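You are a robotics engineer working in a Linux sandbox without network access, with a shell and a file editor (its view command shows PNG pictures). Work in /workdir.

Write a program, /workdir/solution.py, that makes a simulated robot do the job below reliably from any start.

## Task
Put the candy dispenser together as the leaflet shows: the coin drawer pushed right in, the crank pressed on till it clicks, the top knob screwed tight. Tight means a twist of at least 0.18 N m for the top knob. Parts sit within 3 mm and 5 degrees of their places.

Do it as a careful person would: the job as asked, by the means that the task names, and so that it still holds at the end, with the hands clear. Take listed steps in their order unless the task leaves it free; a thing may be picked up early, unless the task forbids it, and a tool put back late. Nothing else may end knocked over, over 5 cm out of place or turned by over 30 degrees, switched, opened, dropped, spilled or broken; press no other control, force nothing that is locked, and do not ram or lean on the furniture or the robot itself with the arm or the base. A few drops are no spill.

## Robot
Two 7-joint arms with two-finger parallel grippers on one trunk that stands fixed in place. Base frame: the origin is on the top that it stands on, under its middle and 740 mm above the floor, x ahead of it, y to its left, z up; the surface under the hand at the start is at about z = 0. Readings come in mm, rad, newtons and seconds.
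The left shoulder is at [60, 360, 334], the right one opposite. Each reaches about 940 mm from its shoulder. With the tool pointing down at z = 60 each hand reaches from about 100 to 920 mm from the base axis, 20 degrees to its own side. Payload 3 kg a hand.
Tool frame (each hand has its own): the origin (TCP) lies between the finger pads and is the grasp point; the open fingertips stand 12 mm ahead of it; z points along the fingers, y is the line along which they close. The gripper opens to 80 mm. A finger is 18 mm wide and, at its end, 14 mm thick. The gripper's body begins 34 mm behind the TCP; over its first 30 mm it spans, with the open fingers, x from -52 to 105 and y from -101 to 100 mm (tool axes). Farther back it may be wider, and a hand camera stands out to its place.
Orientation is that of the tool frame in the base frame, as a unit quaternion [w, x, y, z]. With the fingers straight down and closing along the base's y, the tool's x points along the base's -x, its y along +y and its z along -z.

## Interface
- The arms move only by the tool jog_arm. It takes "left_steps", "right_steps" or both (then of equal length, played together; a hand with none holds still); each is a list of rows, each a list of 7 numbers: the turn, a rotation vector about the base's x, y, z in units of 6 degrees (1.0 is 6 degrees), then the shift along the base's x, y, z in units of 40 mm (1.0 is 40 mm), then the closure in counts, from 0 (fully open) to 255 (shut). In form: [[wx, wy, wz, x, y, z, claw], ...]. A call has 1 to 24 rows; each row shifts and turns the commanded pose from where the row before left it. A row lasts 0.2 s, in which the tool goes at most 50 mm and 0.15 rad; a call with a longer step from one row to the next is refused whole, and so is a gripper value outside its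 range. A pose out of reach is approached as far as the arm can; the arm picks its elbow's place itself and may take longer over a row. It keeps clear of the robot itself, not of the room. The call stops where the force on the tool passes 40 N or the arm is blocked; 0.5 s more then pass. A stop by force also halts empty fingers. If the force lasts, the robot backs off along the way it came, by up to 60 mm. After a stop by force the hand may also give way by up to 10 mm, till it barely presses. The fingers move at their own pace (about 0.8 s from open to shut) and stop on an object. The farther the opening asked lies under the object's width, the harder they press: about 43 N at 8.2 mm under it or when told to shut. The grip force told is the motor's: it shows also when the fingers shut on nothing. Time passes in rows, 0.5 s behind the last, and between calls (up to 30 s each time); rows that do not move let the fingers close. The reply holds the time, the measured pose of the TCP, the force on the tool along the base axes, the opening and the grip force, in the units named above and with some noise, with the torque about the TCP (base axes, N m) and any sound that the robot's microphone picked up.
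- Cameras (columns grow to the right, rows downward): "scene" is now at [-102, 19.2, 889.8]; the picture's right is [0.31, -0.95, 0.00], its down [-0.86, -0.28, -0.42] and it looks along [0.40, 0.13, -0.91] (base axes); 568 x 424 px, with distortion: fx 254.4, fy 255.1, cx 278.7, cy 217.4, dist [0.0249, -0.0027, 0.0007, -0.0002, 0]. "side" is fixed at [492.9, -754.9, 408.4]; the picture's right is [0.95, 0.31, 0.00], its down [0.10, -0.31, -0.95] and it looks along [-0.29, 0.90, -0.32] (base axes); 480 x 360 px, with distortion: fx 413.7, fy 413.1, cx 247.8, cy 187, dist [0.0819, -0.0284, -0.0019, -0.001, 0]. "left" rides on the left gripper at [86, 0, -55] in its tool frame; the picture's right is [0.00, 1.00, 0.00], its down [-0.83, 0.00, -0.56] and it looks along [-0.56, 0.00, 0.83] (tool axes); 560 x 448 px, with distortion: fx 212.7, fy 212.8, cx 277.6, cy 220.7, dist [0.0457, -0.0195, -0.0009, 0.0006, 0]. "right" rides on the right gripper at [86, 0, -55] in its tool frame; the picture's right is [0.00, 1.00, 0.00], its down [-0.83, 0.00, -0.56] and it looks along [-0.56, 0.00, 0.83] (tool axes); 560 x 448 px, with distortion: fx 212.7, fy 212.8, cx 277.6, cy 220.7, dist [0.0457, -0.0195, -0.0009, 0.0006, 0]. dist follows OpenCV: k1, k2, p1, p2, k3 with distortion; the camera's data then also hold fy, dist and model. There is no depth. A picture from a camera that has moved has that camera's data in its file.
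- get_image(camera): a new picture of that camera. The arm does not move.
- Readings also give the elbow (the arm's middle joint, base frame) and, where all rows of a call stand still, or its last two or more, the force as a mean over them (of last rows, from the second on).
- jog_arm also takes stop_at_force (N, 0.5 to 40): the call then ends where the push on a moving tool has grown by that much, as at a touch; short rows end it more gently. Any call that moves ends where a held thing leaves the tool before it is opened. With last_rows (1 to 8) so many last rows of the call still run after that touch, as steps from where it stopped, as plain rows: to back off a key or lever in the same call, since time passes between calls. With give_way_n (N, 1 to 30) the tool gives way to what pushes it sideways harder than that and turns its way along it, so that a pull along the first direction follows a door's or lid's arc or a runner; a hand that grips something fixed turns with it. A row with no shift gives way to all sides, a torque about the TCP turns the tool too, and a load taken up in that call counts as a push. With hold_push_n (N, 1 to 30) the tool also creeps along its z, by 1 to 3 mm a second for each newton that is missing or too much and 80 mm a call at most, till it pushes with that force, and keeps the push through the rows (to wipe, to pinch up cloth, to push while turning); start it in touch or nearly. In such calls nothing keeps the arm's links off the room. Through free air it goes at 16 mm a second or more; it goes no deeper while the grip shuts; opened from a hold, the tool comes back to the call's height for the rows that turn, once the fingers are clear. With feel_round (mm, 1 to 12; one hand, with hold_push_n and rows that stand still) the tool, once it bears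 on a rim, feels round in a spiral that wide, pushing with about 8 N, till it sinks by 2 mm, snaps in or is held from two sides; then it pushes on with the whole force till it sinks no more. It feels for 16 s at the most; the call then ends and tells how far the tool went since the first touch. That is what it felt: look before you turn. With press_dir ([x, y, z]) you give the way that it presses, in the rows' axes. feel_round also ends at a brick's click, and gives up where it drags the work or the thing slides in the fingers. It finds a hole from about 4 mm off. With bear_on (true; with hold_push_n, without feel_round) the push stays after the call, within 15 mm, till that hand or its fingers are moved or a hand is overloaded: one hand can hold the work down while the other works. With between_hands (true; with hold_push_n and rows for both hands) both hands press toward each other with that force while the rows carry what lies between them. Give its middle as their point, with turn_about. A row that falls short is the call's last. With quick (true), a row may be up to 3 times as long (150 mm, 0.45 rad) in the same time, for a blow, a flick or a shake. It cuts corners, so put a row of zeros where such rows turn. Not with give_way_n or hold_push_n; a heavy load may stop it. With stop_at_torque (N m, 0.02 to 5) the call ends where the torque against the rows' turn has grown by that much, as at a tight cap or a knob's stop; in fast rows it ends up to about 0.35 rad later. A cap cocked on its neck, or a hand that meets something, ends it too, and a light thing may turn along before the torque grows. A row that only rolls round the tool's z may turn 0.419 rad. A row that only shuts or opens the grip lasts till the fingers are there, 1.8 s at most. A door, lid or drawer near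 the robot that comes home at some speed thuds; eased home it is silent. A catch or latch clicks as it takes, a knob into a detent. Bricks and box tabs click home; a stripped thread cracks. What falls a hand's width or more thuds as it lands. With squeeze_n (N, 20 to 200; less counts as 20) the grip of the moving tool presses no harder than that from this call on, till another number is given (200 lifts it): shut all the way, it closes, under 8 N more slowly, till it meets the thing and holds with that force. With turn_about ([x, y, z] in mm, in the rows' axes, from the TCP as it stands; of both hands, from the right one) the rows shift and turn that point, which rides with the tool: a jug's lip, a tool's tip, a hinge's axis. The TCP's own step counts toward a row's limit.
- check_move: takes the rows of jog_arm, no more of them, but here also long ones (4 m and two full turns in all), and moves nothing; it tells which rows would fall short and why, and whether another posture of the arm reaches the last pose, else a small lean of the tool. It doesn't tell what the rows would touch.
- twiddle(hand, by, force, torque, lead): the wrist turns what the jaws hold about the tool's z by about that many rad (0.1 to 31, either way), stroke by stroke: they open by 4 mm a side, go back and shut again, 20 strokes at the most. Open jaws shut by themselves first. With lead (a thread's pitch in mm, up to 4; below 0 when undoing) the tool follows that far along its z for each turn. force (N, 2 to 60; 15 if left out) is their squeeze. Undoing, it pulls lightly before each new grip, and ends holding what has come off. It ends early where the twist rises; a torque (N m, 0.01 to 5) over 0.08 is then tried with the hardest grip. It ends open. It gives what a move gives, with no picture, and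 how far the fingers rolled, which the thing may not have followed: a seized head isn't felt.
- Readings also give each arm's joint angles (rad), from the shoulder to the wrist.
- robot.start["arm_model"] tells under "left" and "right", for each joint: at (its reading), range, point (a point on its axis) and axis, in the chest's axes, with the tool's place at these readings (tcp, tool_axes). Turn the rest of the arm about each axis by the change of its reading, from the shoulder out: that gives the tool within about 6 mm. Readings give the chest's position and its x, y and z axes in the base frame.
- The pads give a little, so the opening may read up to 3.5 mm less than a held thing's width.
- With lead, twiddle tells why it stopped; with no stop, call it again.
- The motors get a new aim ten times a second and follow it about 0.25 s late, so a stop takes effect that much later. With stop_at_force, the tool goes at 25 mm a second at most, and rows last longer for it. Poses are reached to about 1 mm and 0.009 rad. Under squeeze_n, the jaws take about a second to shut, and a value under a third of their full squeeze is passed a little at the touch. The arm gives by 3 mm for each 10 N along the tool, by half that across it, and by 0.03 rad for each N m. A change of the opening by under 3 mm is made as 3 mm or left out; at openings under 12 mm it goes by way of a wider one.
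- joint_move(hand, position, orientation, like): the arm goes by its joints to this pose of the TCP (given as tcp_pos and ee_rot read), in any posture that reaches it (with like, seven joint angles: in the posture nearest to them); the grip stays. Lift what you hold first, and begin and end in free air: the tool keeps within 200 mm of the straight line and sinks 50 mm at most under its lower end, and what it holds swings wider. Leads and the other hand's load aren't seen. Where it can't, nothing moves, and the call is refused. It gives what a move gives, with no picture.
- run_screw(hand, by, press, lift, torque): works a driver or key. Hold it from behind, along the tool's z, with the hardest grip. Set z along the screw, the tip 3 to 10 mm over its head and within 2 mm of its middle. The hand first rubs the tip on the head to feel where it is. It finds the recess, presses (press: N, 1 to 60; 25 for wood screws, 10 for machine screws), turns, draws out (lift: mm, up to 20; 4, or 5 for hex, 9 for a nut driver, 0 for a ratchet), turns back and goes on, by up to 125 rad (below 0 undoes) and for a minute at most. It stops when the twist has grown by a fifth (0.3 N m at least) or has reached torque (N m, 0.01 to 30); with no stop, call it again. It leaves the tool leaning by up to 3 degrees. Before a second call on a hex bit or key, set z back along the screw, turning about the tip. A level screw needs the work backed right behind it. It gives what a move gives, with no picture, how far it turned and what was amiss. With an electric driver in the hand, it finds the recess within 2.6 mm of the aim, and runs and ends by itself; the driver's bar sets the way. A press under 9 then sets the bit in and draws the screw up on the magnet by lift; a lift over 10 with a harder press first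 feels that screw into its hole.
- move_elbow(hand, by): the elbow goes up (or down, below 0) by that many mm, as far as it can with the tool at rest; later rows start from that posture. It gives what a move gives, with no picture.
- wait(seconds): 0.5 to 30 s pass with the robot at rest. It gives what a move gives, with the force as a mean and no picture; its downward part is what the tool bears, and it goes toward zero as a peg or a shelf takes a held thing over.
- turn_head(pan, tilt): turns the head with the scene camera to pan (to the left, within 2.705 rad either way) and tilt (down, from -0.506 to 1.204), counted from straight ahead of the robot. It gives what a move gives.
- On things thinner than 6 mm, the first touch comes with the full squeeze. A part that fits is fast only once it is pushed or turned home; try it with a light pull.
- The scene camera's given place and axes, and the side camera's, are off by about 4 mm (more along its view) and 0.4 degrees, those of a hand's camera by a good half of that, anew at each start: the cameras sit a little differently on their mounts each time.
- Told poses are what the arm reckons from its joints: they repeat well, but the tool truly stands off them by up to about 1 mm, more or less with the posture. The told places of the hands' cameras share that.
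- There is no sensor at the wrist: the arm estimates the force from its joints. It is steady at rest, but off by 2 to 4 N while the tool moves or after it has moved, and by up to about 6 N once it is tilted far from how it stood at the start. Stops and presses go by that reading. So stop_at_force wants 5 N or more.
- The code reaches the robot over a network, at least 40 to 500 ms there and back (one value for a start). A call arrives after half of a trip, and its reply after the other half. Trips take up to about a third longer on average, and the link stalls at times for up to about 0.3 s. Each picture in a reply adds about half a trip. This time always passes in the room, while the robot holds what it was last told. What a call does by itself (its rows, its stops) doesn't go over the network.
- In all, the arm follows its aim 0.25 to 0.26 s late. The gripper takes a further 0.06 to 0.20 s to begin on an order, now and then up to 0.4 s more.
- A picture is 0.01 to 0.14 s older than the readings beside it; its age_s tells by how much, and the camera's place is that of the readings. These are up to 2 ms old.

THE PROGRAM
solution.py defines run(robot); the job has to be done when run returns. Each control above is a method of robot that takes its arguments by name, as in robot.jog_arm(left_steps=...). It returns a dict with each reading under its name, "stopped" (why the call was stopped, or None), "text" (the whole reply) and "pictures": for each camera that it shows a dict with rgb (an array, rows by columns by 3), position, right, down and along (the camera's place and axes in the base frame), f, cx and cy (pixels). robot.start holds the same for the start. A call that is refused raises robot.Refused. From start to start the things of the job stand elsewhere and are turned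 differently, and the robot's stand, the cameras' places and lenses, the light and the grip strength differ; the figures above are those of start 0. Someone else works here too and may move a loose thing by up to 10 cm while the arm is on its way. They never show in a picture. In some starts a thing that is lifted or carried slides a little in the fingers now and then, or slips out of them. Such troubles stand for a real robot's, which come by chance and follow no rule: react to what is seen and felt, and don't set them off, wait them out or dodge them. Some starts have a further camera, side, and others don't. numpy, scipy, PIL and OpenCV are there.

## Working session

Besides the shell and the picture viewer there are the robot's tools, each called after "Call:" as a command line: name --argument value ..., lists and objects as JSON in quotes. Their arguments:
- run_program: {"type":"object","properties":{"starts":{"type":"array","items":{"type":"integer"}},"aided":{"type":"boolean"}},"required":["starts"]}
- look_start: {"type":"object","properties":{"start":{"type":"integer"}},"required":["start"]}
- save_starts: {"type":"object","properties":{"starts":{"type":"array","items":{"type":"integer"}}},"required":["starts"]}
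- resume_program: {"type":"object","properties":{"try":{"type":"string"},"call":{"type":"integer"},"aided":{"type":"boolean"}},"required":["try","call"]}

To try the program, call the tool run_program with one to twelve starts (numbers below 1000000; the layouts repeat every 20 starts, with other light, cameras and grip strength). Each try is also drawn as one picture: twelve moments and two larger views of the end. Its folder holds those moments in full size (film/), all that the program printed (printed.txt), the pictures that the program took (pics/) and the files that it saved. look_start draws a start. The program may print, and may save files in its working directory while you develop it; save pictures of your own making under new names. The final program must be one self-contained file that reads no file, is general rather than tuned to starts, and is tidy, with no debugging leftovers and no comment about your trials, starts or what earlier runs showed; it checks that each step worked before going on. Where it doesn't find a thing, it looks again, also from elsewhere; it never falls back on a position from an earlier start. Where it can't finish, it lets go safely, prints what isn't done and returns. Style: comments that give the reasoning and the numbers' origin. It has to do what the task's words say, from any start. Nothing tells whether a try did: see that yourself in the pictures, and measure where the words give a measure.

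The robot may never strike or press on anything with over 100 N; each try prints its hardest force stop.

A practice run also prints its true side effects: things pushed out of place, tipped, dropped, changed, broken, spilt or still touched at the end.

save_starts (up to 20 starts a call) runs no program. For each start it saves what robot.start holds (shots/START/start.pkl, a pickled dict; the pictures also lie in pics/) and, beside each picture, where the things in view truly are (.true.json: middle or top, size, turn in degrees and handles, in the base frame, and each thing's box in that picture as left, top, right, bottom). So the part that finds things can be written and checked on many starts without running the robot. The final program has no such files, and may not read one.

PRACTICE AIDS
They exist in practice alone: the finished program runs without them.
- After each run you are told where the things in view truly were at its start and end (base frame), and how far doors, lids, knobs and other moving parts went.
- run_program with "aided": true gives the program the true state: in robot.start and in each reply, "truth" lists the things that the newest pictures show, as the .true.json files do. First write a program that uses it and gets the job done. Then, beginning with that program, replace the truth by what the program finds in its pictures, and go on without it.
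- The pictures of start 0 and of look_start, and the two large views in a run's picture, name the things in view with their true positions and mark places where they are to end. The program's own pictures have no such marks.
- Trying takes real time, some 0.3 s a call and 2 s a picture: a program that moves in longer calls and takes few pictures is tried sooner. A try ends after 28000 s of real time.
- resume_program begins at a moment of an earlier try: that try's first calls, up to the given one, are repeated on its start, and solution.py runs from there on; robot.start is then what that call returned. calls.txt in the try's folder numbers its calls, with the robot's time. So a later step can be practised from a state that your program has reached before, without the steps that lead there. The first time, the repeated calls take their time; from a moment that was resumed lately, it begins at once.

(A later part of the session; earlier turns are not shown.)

```bash
cd /workdir && wc -l src/*.py && cat build.sh
```

```text
   102 src/10_basics.py
   370 src/20_edges.py
   202 src/25_shapes.py
   195 src/27_finding.py
   157 src/30_arms.py
   387 src/40_motion.py
   105 src/50_rig.py
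   216 src/60_survey.py
   147 src/70_grips.py
   124 src/75_plans.py
   106 src/77_station.py
   193 src/80_steps.py
   138 src/85_front.py
   122 src/87_stack.py
    86 src/90_run.py
  2650 total
#!/bin/bash
cd /workdir; cat src/*.py "$@" > solution.py; python3 -c "import ast;ast.parse(open('solution.py').read())"
```

```bash
cd /workdir && cat src/10_basics.py src/20_edges.py src/25_shapes.py
```

```text
import copy
import itertools
import math

import cv2
import numpy as np
from scipy.spatial.transform import Rotation

# Lengths are in mm, angles in rad, forces in N. A pose is a 4 x 4 matrix.

DEG = math.pi / 180
UP = np.array([0.0, 0.0, 1.0])
HANDS = ("left", "right")


class Trouble(Exception):
    """A step did not work. The caller tries again, or gives up safely."""


def turn(vector):
    return Rotation.from_rotvec(vector).as_matrix()


def turn_vector(matrix):
    return Rotation.from_matrix(matrix).as_rotvec()


def spin(angle):
    """The turn about z."""
    return turn([0.0, 0.0, angle])


def pose(position=(0.0, 0.0, 0.0), rotation=None):
    result = np.eye(4)
    result[:3, 3] = position
    if rotation is not None:
        result[:3, :3] = rotation
    return result


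def inverse(frame):
    return pose(-frame[:3, :3].T @ frame[:3, 3], frame[:3, :3].T)


def carry(frame, points):
    """Points given in `frame`, expressed in the frame that `frame` is given in."""
    return np.asarray(points, float) @ frame[:3, :3].T + frame[:3, 3]


def shifted(frame, shift):
    """The same orientation, moved by `shift` along the outer axes."""
    return pose(frame[:3, 3] + shift, frame[:3, :3])


def nudged(frame, change):
    """Moved by change[:3] and turned by change[3:], both along its own axes."""
    return frame @ pose(change[:3], turn(change[3:]))


def between(start, end, share):
    """A pose on the straight way from `start` to `end`."""
    swing = turn_vector(end[:3, :3] @ start[:3, :3].T)
    return pose(start[:3, 3] + share * (end[:3, 3] - start[:3, 3]), turn(share * swing) @ start[:3, :3])


def apart(first, second):
    """The distance and the angle between two poses."""
    return (float(np.linalg.norm(first[:3, 3] - second[:3, 3])),
            float(np.linalg.norm(turn_vector(first[:3, :3].T @ second[:3, :3]))))


def unit(vectors):
    vectors = np.asarray(vectors, float)
    return vectors / np.maximum(np.linalg.norm(vectors, axis=-1, keepdims=True), 1e-9)


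def level(angle):
    """The level unit vector with that bearing."""
    return np.array([math.cos(angle), math.sin(angle), 0.0])


def bearing(vector):
    return math.atan2(vector[1], vector[0])


def wrap(angle, period=2 * math.pi):
    return (angle + period / 2) % period - period / 2


def tilt_of(frame):
    """How far the frame's z leans from upright."""
    return math.acos(max(-1.0, min(1.0, frame[2, 2])))


def tool_pose(position, heading, lean=0.0):
    """A tool pose with the camera's side towards `heading` and the jaws closing level.

    With lean 0 the fingers point down. A positive lean swings them towards the
    camera's side, which raises the camera till it looks down on them from above;
    a negative one lowers the camera till it looks at them from behind.
    """
    return pose(position, spin(heading) @ turn([0.0, -lean, 0.0]) @ np.diag([1.0, -1.0, -1.0]))


# ---------------------------------------------------------------------------
# Measuring in pictures: a model's edges are laid on the picture and pulled onto it
# ---------------------------------------------------------------------------

# How red, green and blue change from the inner side of an edge to its outer side.
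DARK = (0.33, 0.34, 0.33)      # a dark thing on lighter ground
LIGHT = (-0.33, -0.34, -0.33)
BLACK = (-0.5, 1.3, -0.5)      # black plastic on the green table, and not its own glossy rims
RED = (-0.5, 0.5, 0.0)
YELLOW = (-0.4, -0.1, 0.5)
METAL = (-0.9, 0.8, -0.2)      # a face that mirrors the room, beside the green of the table
GREY = (-1.7, 2.1, -0.55)      # the same by hue alone, where highlights would mislead
ANY = (0.0, 0.0, 0.0)          # a change of any kind


class Edges:
    """Sample points on a thing's edges, in its own frame.

    `out` points from the inner side across the edge. `faces` holds the normals
    of the two faces that meet there. An outline edge counts only where just one
    of them is turned to the camera, a crease wherever one is.
    """

    FIELDS = ("point", "along", "out", "colour", "faces", "crease")

    def __init__(self, point, along, out, colour, faces, crease):
        count = len(point)
        self.point = np.asarray(point, float)
        self.along, self.out, self.colour = (
            np.broadcast_to(np.asarray(item, float), (count, 3)) for item in (along, out, colour))
        self.faces = np.broadcast_to(np.asarray(faces, float), (count, 2, 3))
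        self.crease = np.broadcast_to(crease, (count,))

    def __add__(self, other):
        return Edges(*(np.concatenate([getattr(self, name), getattr(other, name)]) for name in self.FIELDS))

    def only(self, keep):
        return Edges(*(getattr(self, name)[keep] for name in self.FIELDS))

    def placed(self, frame):
        rotation = frame[:3, :3].T
        return Edges(carry(frame, self.point), self.along @ rotation, self.out @ rotation,
                     self.colour, self.faces @ rotation, self.crease)

    def facing(self, eye):
        """Those that show from `eye`; outline edges get the `out` that leaves the thing."""
        lit = np.einsum("nfk,nk->nf", self.faces, eye - self.point) > 0
        outline = lit[:, 0] != lit[:, 1]
        out = np.where(self.crease[:, None], self.out, self.faces.sum(1))
        edges = Edges(self.point, self.along, out, self.colour, self.faces, self.crease)
        return edges.only(np.where(self.crease, lit.any(1), outline))


def join(parts):
    parts = list(parts)
    return sum(parts[1:], parts[0])


def line(start, end, face, out, colour, crease=True, step=2.0):
    """A straight edge of the face with normal `face`, whose neighbour has the normal `out`."""
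    start, end = np.asarray(start, float), np.asarray(end, float)
    count = max(2, round(np.linalg.norm(end - start) / step))
    share = (np.arange(count)[:, None] + 0.5) / count
    faces = (face, face) if crease else (face, out)
    return Edges(start + share * (end - start), unit(end - start), out, colour, faces, crease)


def circle(radius, z, colour, crease=True, inner=False, top=True, span=(0.0, 2 * math.pi), step=3.0):
    """The rim of a level face round the z axis; `inner` if the face lies outside it."""
    count = max(round((span[1] - span[0]) * radius / step), round((span[1] - span[0]) * 2.5), 2)
    angle = span[0] + (span[1] - span[0]) * (np.arange(count) + 0.5) / count
    radial = np.stack([np.cos(angle), np.sin(angle), 0 * angle], 1)
    out = -radial if inner else radial
    face = np.broadcast_to(UP if top else -UP, out.shape)
    return Edges(radius * radial + z * UP, np.cross(UP, radial), out, colour,
                 np.stack([face, face if crease else out], 1), crease)


def rim(radius, z, colour, top=True, step=1.5):
    """The edge between a cylinder's side and its end, which shows wherever either of them does."""
    edges = circle(radius, z, colour, crease=False, top=top, step=step)
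    return Edges(edges.point, edges.along, edges.out, colour, edges.faces, True)


def box_outline(low, high, colour, trim=1.0):
    """The twelve edges of a box, as outline edges, without their last `trim` mm."""
    axes, bounds, parts = np.eye(3), np.array([low, high], float), []
    for k in range(3):
        i, j = (k + 1) % 3, (k + 2) % 3
        for a in (0, 1):
            for b in (0, 1):
                foot = axes[i] * bounds[a, i] + axes[j] * bounds[b, j]
                parts.append(line(foot + axes[k] * (low[k] + trim), foot + axes[k] * (high[k] - trim),
                                  axes[i] * (2 * a - 1), axes[j] * (2 * b - 1), colour, crease=False))
    return join(parts)


def swell(edges, eye, radius):
    """The outline that shows once these outline edges are rounded with that radius."""
    normal = unit(np.cross(edges.along, eye - edges.point))
    normal *= np.where((normal * edges.out).sum(1) < 0, -1.0, 1.0)[:, None]
    return Edges(edges.point + radius * normal, edges.along, normal, edges.colour, edges.faces, edges.crease)


def rounded_box(low, high, radius, eye, colour):
    core = box_outline(np.array(low) + radius, np.array(high) - radius, colour, trim=0.0)
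    return swell(core.facing(eye), eye, radius)


def shaft(start, end, radius, eye, colour, step=2.0):
    """The two sides of a cylinder."""
    across = unit(np.cross(np.subtract(end, start), eye - start))
    return join(swell(line(start, end, across, side * across, colour, step=step), eye, radius) for side in (-1, 1))


def ball(centre, radius, eye, colour, count=90):
    """The outline of a sphere."""
    way = unit(eye - centre)
    near = min(radius / np.linalg.norm(eye - centre), 0.99)
    first = unit(np.cross(way, np.eye(3)[np.argmin(np.abs(way))]))
    angle = np.linspace(0.0, 2 * math.pi, count, endpoint=False)[:, None]
    out = np.cos(angle) * first + np.sin(angle) * np.cross(way, first)
    return Edges(centre + radius * (near * way + math.sqrt(1 - near ** 2) * out), np.cross(way, out), out,
                 colour, (way, way), True)


def sheen(core, radius, span, eye, up):
    """Where chrome, rounded about the edges `core`, turns from mirroring the room to mirroring the table.

    Its true outline cannot be seen: that mirrors the very green that lies behind it.
    """
    angle = np.linspace(0.0, span, 25)[None, :, None]
    normal = np.cos(angle) * core.faces[:, :1] + np.sin(angle) * core.faces[:, 1:]
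    sight = unit(eye - core.point)
    seen = np.maximum((normal * sight[:, None]).sum(2), 0.0)
    rise = 2 * seen * (normal @ up) - (sight @ up)[:, None] + 0.08   # of the mirrored ray, over the table's edge
    row, k = np.nonzero((rise[:, :-1] > 0) != (rise[:, 1:] > 0))
    onward = normal[row, k + 1] - normal[row, k]
    border = unit(normal[row, k] + onward * (rise[row, k] / (rise[row, k] - rise[row, k + 1]))[:, None])
    return Edges(core.point[row] + radius * border, core.along[row], unit(onward) * np.sign(rise[row, k])[:, None],
                 GREY, np.stack([border, border], 1), True)


def panel(corners, face, colour, step=2.0):
    """The border of a convex flat patch, without the last millimetre at its corners."""
    corners, parts = np.array(corners, float), []
    for start, end in zip(corners, np.roll(corners, -1, 0)):
        along = unit(end - start)
        out = np.cross(along, face)
        out *= np.sign(out @ (start - corners.mean(0)))
        parts.append(line(start + along, end - along, face, out, colour, step=step))
    return join(parts)


def behind_box(points, eye, low, high):
    """Which of the points a box hides from `eye`."""
    way = eye - points
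    way = np.where(np.abs(way) < 1e-9, 1e-9, way)
    first, second = (np.asarray(low) - points) / way, (np.asarray(high) - points) / way
    enter, leave = np.minimum(first, second).max(1), np.maximum(first, second).min(1)
    return (enter < leave) & (leave > 0.01) & (enter < 1)


def behind_drum(points, eye, radius, bottom, top):
    """Which of the points an upright cylinder round the z axis hides from `eye`."""
    way = eye - points
    rise = np.where(np.abs(way[:, 2]) < 1e-9, 1e-9, way[:, 2])
    ends = np.stack([(bottom - points[:, 2]) / rise, (top - points[:, 2]) / rise])
    enter, leave = np.maximum(ends.min(0), 0.01), np.minimum(ends.max(0), 1.0)
    nearest = -(points[:, :2] * way[:, :2]).sum(1) / np.maximum((way[:, :2] ** 2).sum(1), 1e-9)
    share = np.clip(nearest, enter, leave)
    return (enter < leave) & (np.linalg.norm(points[:, :2] + share[:, None] * way[:, :2], axis=1) < radius)


def behind_balls(points, eye, balls):
    """Which of the points any of the balls (rows of x, y, z, radius) hides from `eye`."""
    way, to_ball = points - eye, balls[:, :3] - eye
    along, square = way @ to_ball.T, (way ** 2).sum(1)[:, None]
    share = np.clip(along / square, 0.0, 1.0)
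    return (share * (share * square - 2 * along) + (to_ball ** 2).sum(1) < balls[:, 3] ** 2).any(1)


class View:
    """A picture with its lens and the pose of its camera (x right, y down, z ahead)."""

    def __init__(self, picture, camera, tool=None, gap=None):
        self.rgb = picture["rgb"]
        self.smooth = cv2.GaussianBlur(self.rgb.astype(np.float32), (0, 0), 0.6)
        self.focal = np.array([picture["f"], picture.get("fy", picture["f"])])
        self.centre = np.array([picture["cx"], picture["cy"]])
        self.dist = np.array(picture.get("dist", [0.0] * 5), float)
        self.camera, self.tool, self.gap = camera, tool, gap
        self.blocked = []   # further things in the way: functions of (points, eye)

    @property
    def eye(self):
        return self.camera[:3, 3]

    def pixels(self, points):
        """Where the points show; far outside the picture for those beside or behind the camera."""
        local = (np.asarray(points, float) - self.eye) @ self.camera[:3, :3]
        depth = np.maximum(local[..., 2], 1e-3)
        x, y = local[..., 0] / depth, local[..., 1] / depth
        square = np.minimum(x * x + y * y, 3.2)   # the lens's polynomial holds only to the corners
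        k1, k2, p1, p2, k3 = self.dist
        gain = 1 + square * (k1 + square * (k2 + square * k3))
        flat = np.stack([x * gain + 2 * p1 * x * y + p2 * (square + 2 * x * x),
                         y * gain + p1 * (square + 2 * y * y) + 2 * p2 * x * y], -1)
        return np.clip(flat * self.focal + self.centre, -2e4, 2e4)

    def inside(self, pixels, border=3):
        height, width = self.rgb.shape[:2]
        return ((pixels >= border) & (pixels < [width - border, height - border])).all(-1)

    def sample(self, pixels, image=None):
        grid = np.asarray(pixels, np.float32)
        return cv2.remap(self.smooth if image is None else image, grid[..., 0], grid[..., 1],
                         cv2.INTER_LINEAR, borderMode=cv2.BORDER_REPLICATE)

    def hidden(self, points, margin=1.0):
        """Which of the points lie behind the camera's own hand or another known thing."""
        result = np.zeros(len(points), bool)
        if self.tool is not None:
            to_tool = inverse(self.tool)
            local, eye = carry(to_tool, points), carry(to_tool, self.eye)
            for low, high in hand_boxes(self.gap):
                result |= behind_box(local, eye, low - margin, high + margin)
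        for blocks in self.blocked:
            result |= blocks(points, self.eye)
        return result

    def past(self, balls):
        """The same view, with these balls in the way as well."""
        view = copy.copy(self)
        view.blocked = self.blocked + [lambda points, eye: behind_balls(points, eye, balls)]
        return view

    def normals(self, edges):
        """The pixels of the edge points, and the unit vectors across the edges there, outwards."""
        pixels = self.pixels(edges.point)
        along = unit(self.pixels(edges.point + 0.1 * edges.along) - pixels)
        across = np.stack([along[:, 1], -along[:, 0]], 1)
        outward = ((self.pixels(edges.point + 0.1 * edges.out) - pixels) * across).sum(1)
        return pixels, across * np.where(outward < 0, -1.0, 1.0)[:, None]
< truncated lines 349-373 >
... frame, support, count


def fit(views, shape, guess, spread, reach=(6, 4, 2.5, 1.5, 1.5), faint=6.0):
    """The pose near `guess` at which the edges of `shape` lie best on those in the views.

    shape(eye, up) gives the edges that show from a point, both in the thing's own frame.
    `spread` is how far the guess may be off: three shifts and three turns along its
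    own axes, 0 for what is known. `reach` is the width of the search in each round,
    in pixels, and `faint` the contrast below which an edge counts for less.
    """
    spread = np.maximum(np.asarray(spread, float), 1e-6)
    change, support, count = np.zeros(6), 0.0, 0
    for width in reach:
        frame = nudged(guess, change)
        slopes, offsets, trust = [], [], []
        for view in views:
            local = shape(carry(inverse(frame), view.eye), frame[2, :3])
            edges = local.placed(frame)
            keep = view.inside(view.pixels(edges.point)) & ~view.hidden(edges.point)
            if not keep.any():
                continue
            local, edges = local.only(keep), edges.only(keep)
            pixels, across = view.normals(edges)
            offset, contrast = view.find_edges(pixels, across, edges.colour, width)
            moves = [view.pixels(carry(nudged(guess, change + 1e-3 * step), local.point)) - pixels
                     for step in np.eye(6)]
            slopes.append(np.stack([(move * across).sum(1) / 1e-3 for move in moves], 1))
            offsets.append(offset)
            trust.append(np.minimum(contrast / faint, 1.0) ** 2)
        if not slopes:
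            return Fit(frame, 0.0, 0)
        slopes, offsets, trust = np.concatenate(slopes), np.concatenate(offsets), np.concatenate(trust)
        step = np.zeros(6)
        for scale in np.geomspace(width, max(width / 5, 0.35), 6):
            # Neighbouring points share their errors, so each counts as good to a pixel only.
            weight = trust / (1 + ((offsets - slopes @ step) / scale) ** 2) ** 2
            step = np.linalg.solve((slopes.T * weight) @ slopes + np.diag(spread ** -2.0),
                                   (slopes.T * weight) @ offsets - change / spread ** 2)
        change += step
        support = float(np.mean(trust * (np.abs(offsets - slopes @ step) < 0.8)))
        count = len(offsets)
    return Fit(nudged(guess, change), support, count)


def best_fit(views, shape, guess, spread, apart_by=3.0, **options):
    """The best of several fits that begin round the guess: a small thing's edges are easily mistaken."""
    starts = [np.zeros(3)] + [apart_by * level(k * 60 * DEG) for k in range(6)]
    return max((fit(views, shape, shifted(guess, start), spread, **options) for start in starts),
               key=lambda found: found.support)


# ---------------------------------------------------------------------------
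# The hand's own shape, and where its camera truly sits
# ---------------------------------------------------------------------------

# The hand camera in the tool frame, as the robot tells it on average.
MOUNT = pose([85.6, 0.0, -54.6], np.array([[0.0, -0.8273, -0.5618], [1.0, 0.0, 0.0], [0.0, -0.5618, 0.8273]]))


def hand_boxes(gap):
    """The body and the fingers as they show to the hand's camera: boxes in the tool frame."""
    boxes = [(np.array([-21.0, -102.0, -100.0]), np.array([21.0, 102.0, -34.0]))]
    for inner, outer, back, front in ((0.0, 15.0, -6.0, 10.5), (8.0, 21.0, -14.0, -6.0), (12.0, 27.0, -34.0, -14.0)):
        for side in (-1, 1):
            near, far = sorted((side * (gap / 2 + inner), side * (gap / 2 + outer)))
            boxes.append((np.array([-9.0, near, back]), np.array([9.0, far, front])))
    return boxes


def finger_edges(gap):
    """The edges of both fingers that face the camera, as measured in pictures of the hand."""
    parts = []
    for side in (-1, 1):
        def edge(start, end, out, colour, step):
            start, end = ((x, side * (gap / 2 + y), z) for x, y, z in (start, end))
            return line(start, end, (1.0, 0.0, 0.0), unit([out[0], side * out[1], out[2]]), colour, step=step)

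        parts += [
            edge((8.8, 9.5, -3.9), (8.8, 9.5, 8.6), (0, 1, 0), DARK, 0.5),       # black pad against white finger
            edge((8.8, 14.6, -3.9), (8.8, 14.6, 8.6), (0, 1, 0), ANY, 1.0),      # the finger's outer side
            edge((8.8, 2.0, 10.03), (8.8, 8.0, 10.03), (0, 0, 1), DARK, 0.5),    # the pad's end
            edge((8.8, 10.5, 10.14), (8.8, 13.5, 10.14), (0, 0, 1), ANY, 0.5),   # the finger's end
            edge((7.5, 8.49, -5.03), (-7.5, 8.49, -5.03), (0, 1, -1), DARK, 0.7),   # the pad's back
            edge((9.0, 16.9, -6.94), (10.3, 24.84, -20.89), (0, 1, 1), ANY, 1.0),   # the slant above it
            edge((10.5, 25.42, -23.44), (10.5, 25.42, -29.44), (0, 1, 0), ANY, 1.0),
        ]
    return join(parts)


def true_mount(picture, gap):
    """The camera's pose in the tool frame, from where the open fingers show in its picture.

    The told mount is off by a few mm, which is more than the parts' play.
    """
    view, edges = View(picture, MOUNT), finger_edges(gap)
    fits = [fit([view], lambda eye, up: edges, pose([0.0, y, z]), [2, 2, 2, 0.004, 0.004, 0.004], faint=15.0)
            for y in (-2.5, 0.0, 2.5) for z in (-2.5, 0.0, 2.5)]
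    best = max(fits, key=lambda found: found.support)
    return Fit(inverse(best.frame) @ MOUNT, best.support, best.count)


# ---------------------------------------------------------------------------
# The parts, as measured in close pictures
# ---------------------------------------------------------------------------

# The base's frame stands on the table under the rod, with x to its front. A round part's
# stands in the middle of its underside, the drawer's at the foot of the back of its front
# plate and the crank's in the mouth of its hub; in the last two, x points to the handle.

AHEAD, ASIDE = np.eye(3)[:2]
BODY = np.array([[-55.8, -56.0, 3.2], [56.0, 56.0, 99.6]])
ROD_TOP = 268.0
DRAWER_BOXES = (((-54.2, -29.0, 0.0), (0.0, 29.0, 18.0), 1.2),     # tray: corners and the edges' radius
                ((0.0, -33.9, 0.0), (3.0, 33.9, 22.0), 0.8),       # front plate
                ((1.0, -7.5, 0.4), (26.6, 7.5, 18.1), 1.9))        # handle
GLOBE_MIDDLE, GLOBE_RADIUS = 47.2 * UP, 61.1
CRANK_BAR = np.array([[14.5, -23.0, -6.4], [28.0, 23.0, 6.4]])
ON_END = pose(rotation=turn([0.0, math.pi / 2, 0.0]))              # lays a shape's z along x


def opposite(colour):
    return tuple(-np.array(colour))


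def beyond(edges, eye):
    """Points far behind the ground just outside the edges: an outline shows only where these do."""
    return edges.point + 1.5 * unit(edges.out) + 400.0 * unit(edges.point - eye)


def front_panel(x, half, bottom, top, colour):
    return panel([(x, -half, bottom), (x, half, bottom), (x, half, top), (x, -half, top)], AHEAD, colour)


def front_edges(eye, up):
    """The base's chrome plate with its coin slot, and the sides of the drawer's slot."""
    sides = [line((56.0, side * 30.0, 9.0), (56.0, side * 30.0, 26.0), AHEAD, side * ASIDE, DARK) for side in (-1, 1)]
    return join([front_panel(57.7, 30.0, 33.7, 94.1, opposite(RED)), front_panel(57.7, 13.0, 87.1, 90.0, DARK),
                 *sides]).facing(eye)


def rod_edges(eye, up, bottom=232.0):
    return shaft(bottom * UP, 265.0 * UP, 2.8, eye, ANY, step=1.5)


def square_edges(eye, up):
    """What is the same on all four sides of the base: its body, its collar and the rod."""
    body = rounded_box(*BODY, 7.4, eye, RED)
    collar = circle(52.9, 124.8, RED, crease=False).facing(eye) + shaft(103 * UP, 123 * UP, 52.9, eye, RED)
    return join([body.only(~behind_drum(beyond(body, eye), eye, 53.0, 100.0, 125.0)),
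                 collar.only(~behind_box(beyond(collar, eye), eye, *BODY)),
                 circle(40.1, 121.8, LIGHT, inner=True).facing(eye), shaft(140 * UP, 265 * UP, 2.8, eye, ANY, step=5.0)])


def base_edges(eye, up):
    return square_edges(eye, up) + front_edges(eye, up)


def drawer_edges(eye, up):
    """It is black, so only its outline shows."""
    parts = []
    for box in DRAWER_BOXES:
        edges = rounded_box(*box, eye, BLACK)
        ground = beyond(edges, eye)
        covered = [behind_box(ground, eye, *other[:2]) for other in DRAWER_BOXES if other is not box]
        parts.append(edges.only(~np.any(covered, 0)))
    return join(parts)


def crank_edges(eye, up):
    bar = sheen(box_outline(CRANK_BAR[0] + 3.2, CRANK_BAR[1] - 3.2, GREY, trim=0.0), 3.2, math.pi / 2, eye, up)
    bar = bar.only((np.abs(bar.point[:, 1]) > 10.0) | (bar.point[:, 0] > 17.5))
    hub = sheen(line(2 * AHEAD, 12.5 * AHEAD, -UP, ASIDE, GREY, crease=False, step=1.5), 9.0, 2 * math.pi, eye, up)
    mouth = circle(9.0, 0.0, GREY, step=1.5).placed(ON_END)
    sight = unit(eye - mouth.point)
    bright = 2 * np.maximum((mouth.out * sight).sum(1), 0.0) * (mouth.out @ up) > sight @ up + 0.05
    hub += Edges(mouth.point, mouth.along, -AHEAD, GREY, mouth.faces, True).only(bright)
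    return bar + hub.only(~behind_box(hub.point, eye, CRANK_BAR[0] + 0.5, CRANK_BAR[1] - 0.5))


def spoked_edges(eye, colour, thickness, half_window, height):
    """A disc with three windows, the first of them along x, and a hub with a bore."""
    parts = [circle(39.5, thickness, colour, crease=False), circle(39.5, 0.0, colour, crease=False, top=False)]
    top = eye[2] > 0.0
    z, face = (thickness, UP) if top else (0.0, -UP)
    for middle in np.arange(3) * 120 * DEG:
        span = (middle - half_window + 0.05, middle + half_window - 0.05)
        parts.append(circle(34.8, z, colour, inner=True, top=top, span=span, step=2.0))
        for side in (-1, 1):
            spoke = level(middle + side * half_window)
            parts.append(line(13.0 * spoke + z * UP, 33.8 * spoke + z * UP, face, side * np.cross(spoke, UP), colour))
    disc = join(parts).facing(eye)
    if not top:
        return disc + circle(3.2, 0.0, LIGHT, inner=True, top=False)
    hub = circle(10.9, height, LIGHT) + circle(3.2, height, LIGHT, inner=True)
    return disc.only(~behind_drum(disc.point, eye, 12.0, 0.0, height)) + hub.facing(eye)


def wheel_edges(eye, up):
    return spoked_edges(eye, LIGHT, 9.2, 27.5 * DEG, 21.8)


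def guard_edges(eye, up):
    return spoked_edges(eye, YELLOW, 2.4, 41.5 * DEG, 17.9)


def gasket_edges(eye, up):
    return join(circle(radius, z, DARK, crease=False, inner=radius < 45, top=z > 0)
                for radius in (40.9, 48.1) for z in (0.0, 9.4)).facing(eye)


def sphere_edges(eye, up):
    sphere = ball(GLOBE_MIDDLE, GLOBE_RADIUS, eye, DARK)
    return sphere.only((sphere.point[:, 2] > 12.0) & (sphere.point[:, 2] < 88.0))


def globe_edges(eye, up):
    """Clear plastic shows a dark outline, and pale rings where its neck and its foot are seen end on."""
    rings = [circle(radius, z, LIGHT, inner=inner)
             for radius, z, inner in ((32.8, 105.0, False), (30.4, 105.0, True), (43.9, 9.2, False), (37.0, 9.2, True))]
    return join([sphere_edges(eye, up), *rings])


GLOBE_COLLARS = join(circle(radius, z, colour, crease=False, inner=radius == radii[0], top=z == heights[1])
                     for radii, heights in (((30.4, 32.8), (98.5, 105.0)), ((37.0, 39.5), (0.0, 7.0)))
                     for radius in radii for z in heights for colour in (LIGHT, ANY))


def fallen_globe_edges(eye, up):
    """About the middle of its sphere. Seen from the side, its neck and its foot are faint and mostly pale bands."""
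    eye = eye + GLOBE_MIDDLE
    return (sphere_edges(eye, up) + GLOBE_COLLARS.facing(eye)).placed(pose(-GLOBE_MIDDLE))


def tipped_globe(place, heading, tilt):
    """The pose of the globe while it lies on its sphere with the neck towards `heading`, or stands on its neck."""
    height, tilt = (60.0, tilt) if tilt < 165 * DEG else (57.8, math.pi)
    return pose([*place[:2], height], spin(heading) @ turn(tilt * ASIDE)) @ pose(-GLOBE_MIDDLE)


def is_tipped(name, frame):
    return name == "globe" and tilt_of(frame) > 0.3


def ring_edges(eye, up):
    return (circle(40.7, 10.6, METAL) + circle(34.5, 11.0, METAL, inner=True)).facing(eye)


def dome_edges(eye, up):
    brim = circle(45.7, 5.6, RED)
    brim = brim.only(~behind_drum(brim.point, eye, 14.5, 0.0, 28.0) & ~behind_drum(brim.point, eye, 30.0, 0.0, 12.0))
    return (brim + circle(13.5, 28.0, ANY) + circle(3.35, 28.0, LIGHT, inner=True)).facing(eye)


def topped_edges(eye, up):
    """Once the dome is on, little else of the base shows from above."""
    seat = PARTS["dome"].seat
    return dome_edges(eye - seat[:3, 3], up).placed(seat)


def knob_edges(eye, up):
    head = (rim(13.1, 21.6, METAL if eye[2] > 21.6 else ANY) + rim(13.1, 10.8, ANY, top=False)).facing(eye)
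    stem = (rim(8.3, 0.0, ANY, top=False) + circle(3.3, 0.0, LIGHT, inner=True, top=False)).facing(eye)
    head += shaft(11.8 * UP, 20.6 * UP, 13.1, eye, ANY, step=1.5)
    stem += shaft(1.0 * UP, 9.0 * UP, 8.3, eye, ANY, step=1.5)
    return (head.only(~behind_drum(head.point, eye, 8.3, 0.0, 10.8))
            + stem.only(~behind_drum(stem.point, eye, 13.1, 10.8, 21.6)))


def hoop_balls(radius, z, size):
    return [(*(radius * level(angle))[:2], z, size) for angle in np.arange(10) * 36 * DEG]


def spins(count):
    return [pose(rotation=spin(2 * math.pi * k / count)) for k in range(count)]


class Part:
    """`balls` cover it, `twins` are the turns that leave it the same, `seat` is its pose on the base."""

    def __init__(self, title, edges, balls, twins, seat):
        self.title, self.edges, self.twins, self.seat = title, edges, twins, seat
        self.balls = np.array(balls, float)


# In the order of the leaflet. It shows the wheel and the guard with a window to the side.
PARTS = {
    "drawer": Part("coin drawer", drawer_edges,
                   [(x, y, 9, 13) for x in (-45, -27, -8) for y in (-22, 0, 22)] + [(17, 0, 9, 12)],
                   spins(1), pose([56.4, 0.0, 9.0])),
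    "crank": Part("crank", crank_edges, [(21, -16, 0, 10), (21, 0, 0, 10), (21, 16, 0, 10), (7, 0, 0, 11)],
                  [pose(), pose(rotation=turn(math.pi * AHEAD))], pose([58.0, 0.0, 72.0])),
    "wheel": Part("dispensing wheel", wheel_edges, hoop_balls(30, 5, 11) + [(0, 0, 11, 15)],
                  spins(3), pose(100.0 * UP, spin(90 * DEG))),
    "guard": Part("guard plate", guard_edges, hoop_balls(30, 2, 11) + [(0, 0, 9, 14)],
                  spins(3), pose(122.0 * UP, spin(90 * DEG))),
    "gasket": Part("globe gasket", gasket_edges, hoop_balls(41, 5, 9), spins(24), pose(122.0 * UP)),
    "globe": Part("globe", globe_edges, [(*GLOBE_MIDDLE, GLOBE_RADIUS)], spins(24), pose(126.5 * UP)),
    "ring": Part("top ring", ring_edges, hoop_balls(35, 5, 8), spins(24), pose(224.5 * UP)),
    "dome": Part("dome", dome_edges, hoop_balls(34, 5, 12) + [(0, 0, 14, 18)], spins(24), pose(231.0 * UP)),
    "knob": Part("top knob", knob_edges, [(0, 0, 13, 16)], spins(24), pose(259.0 * UP)),
}
```

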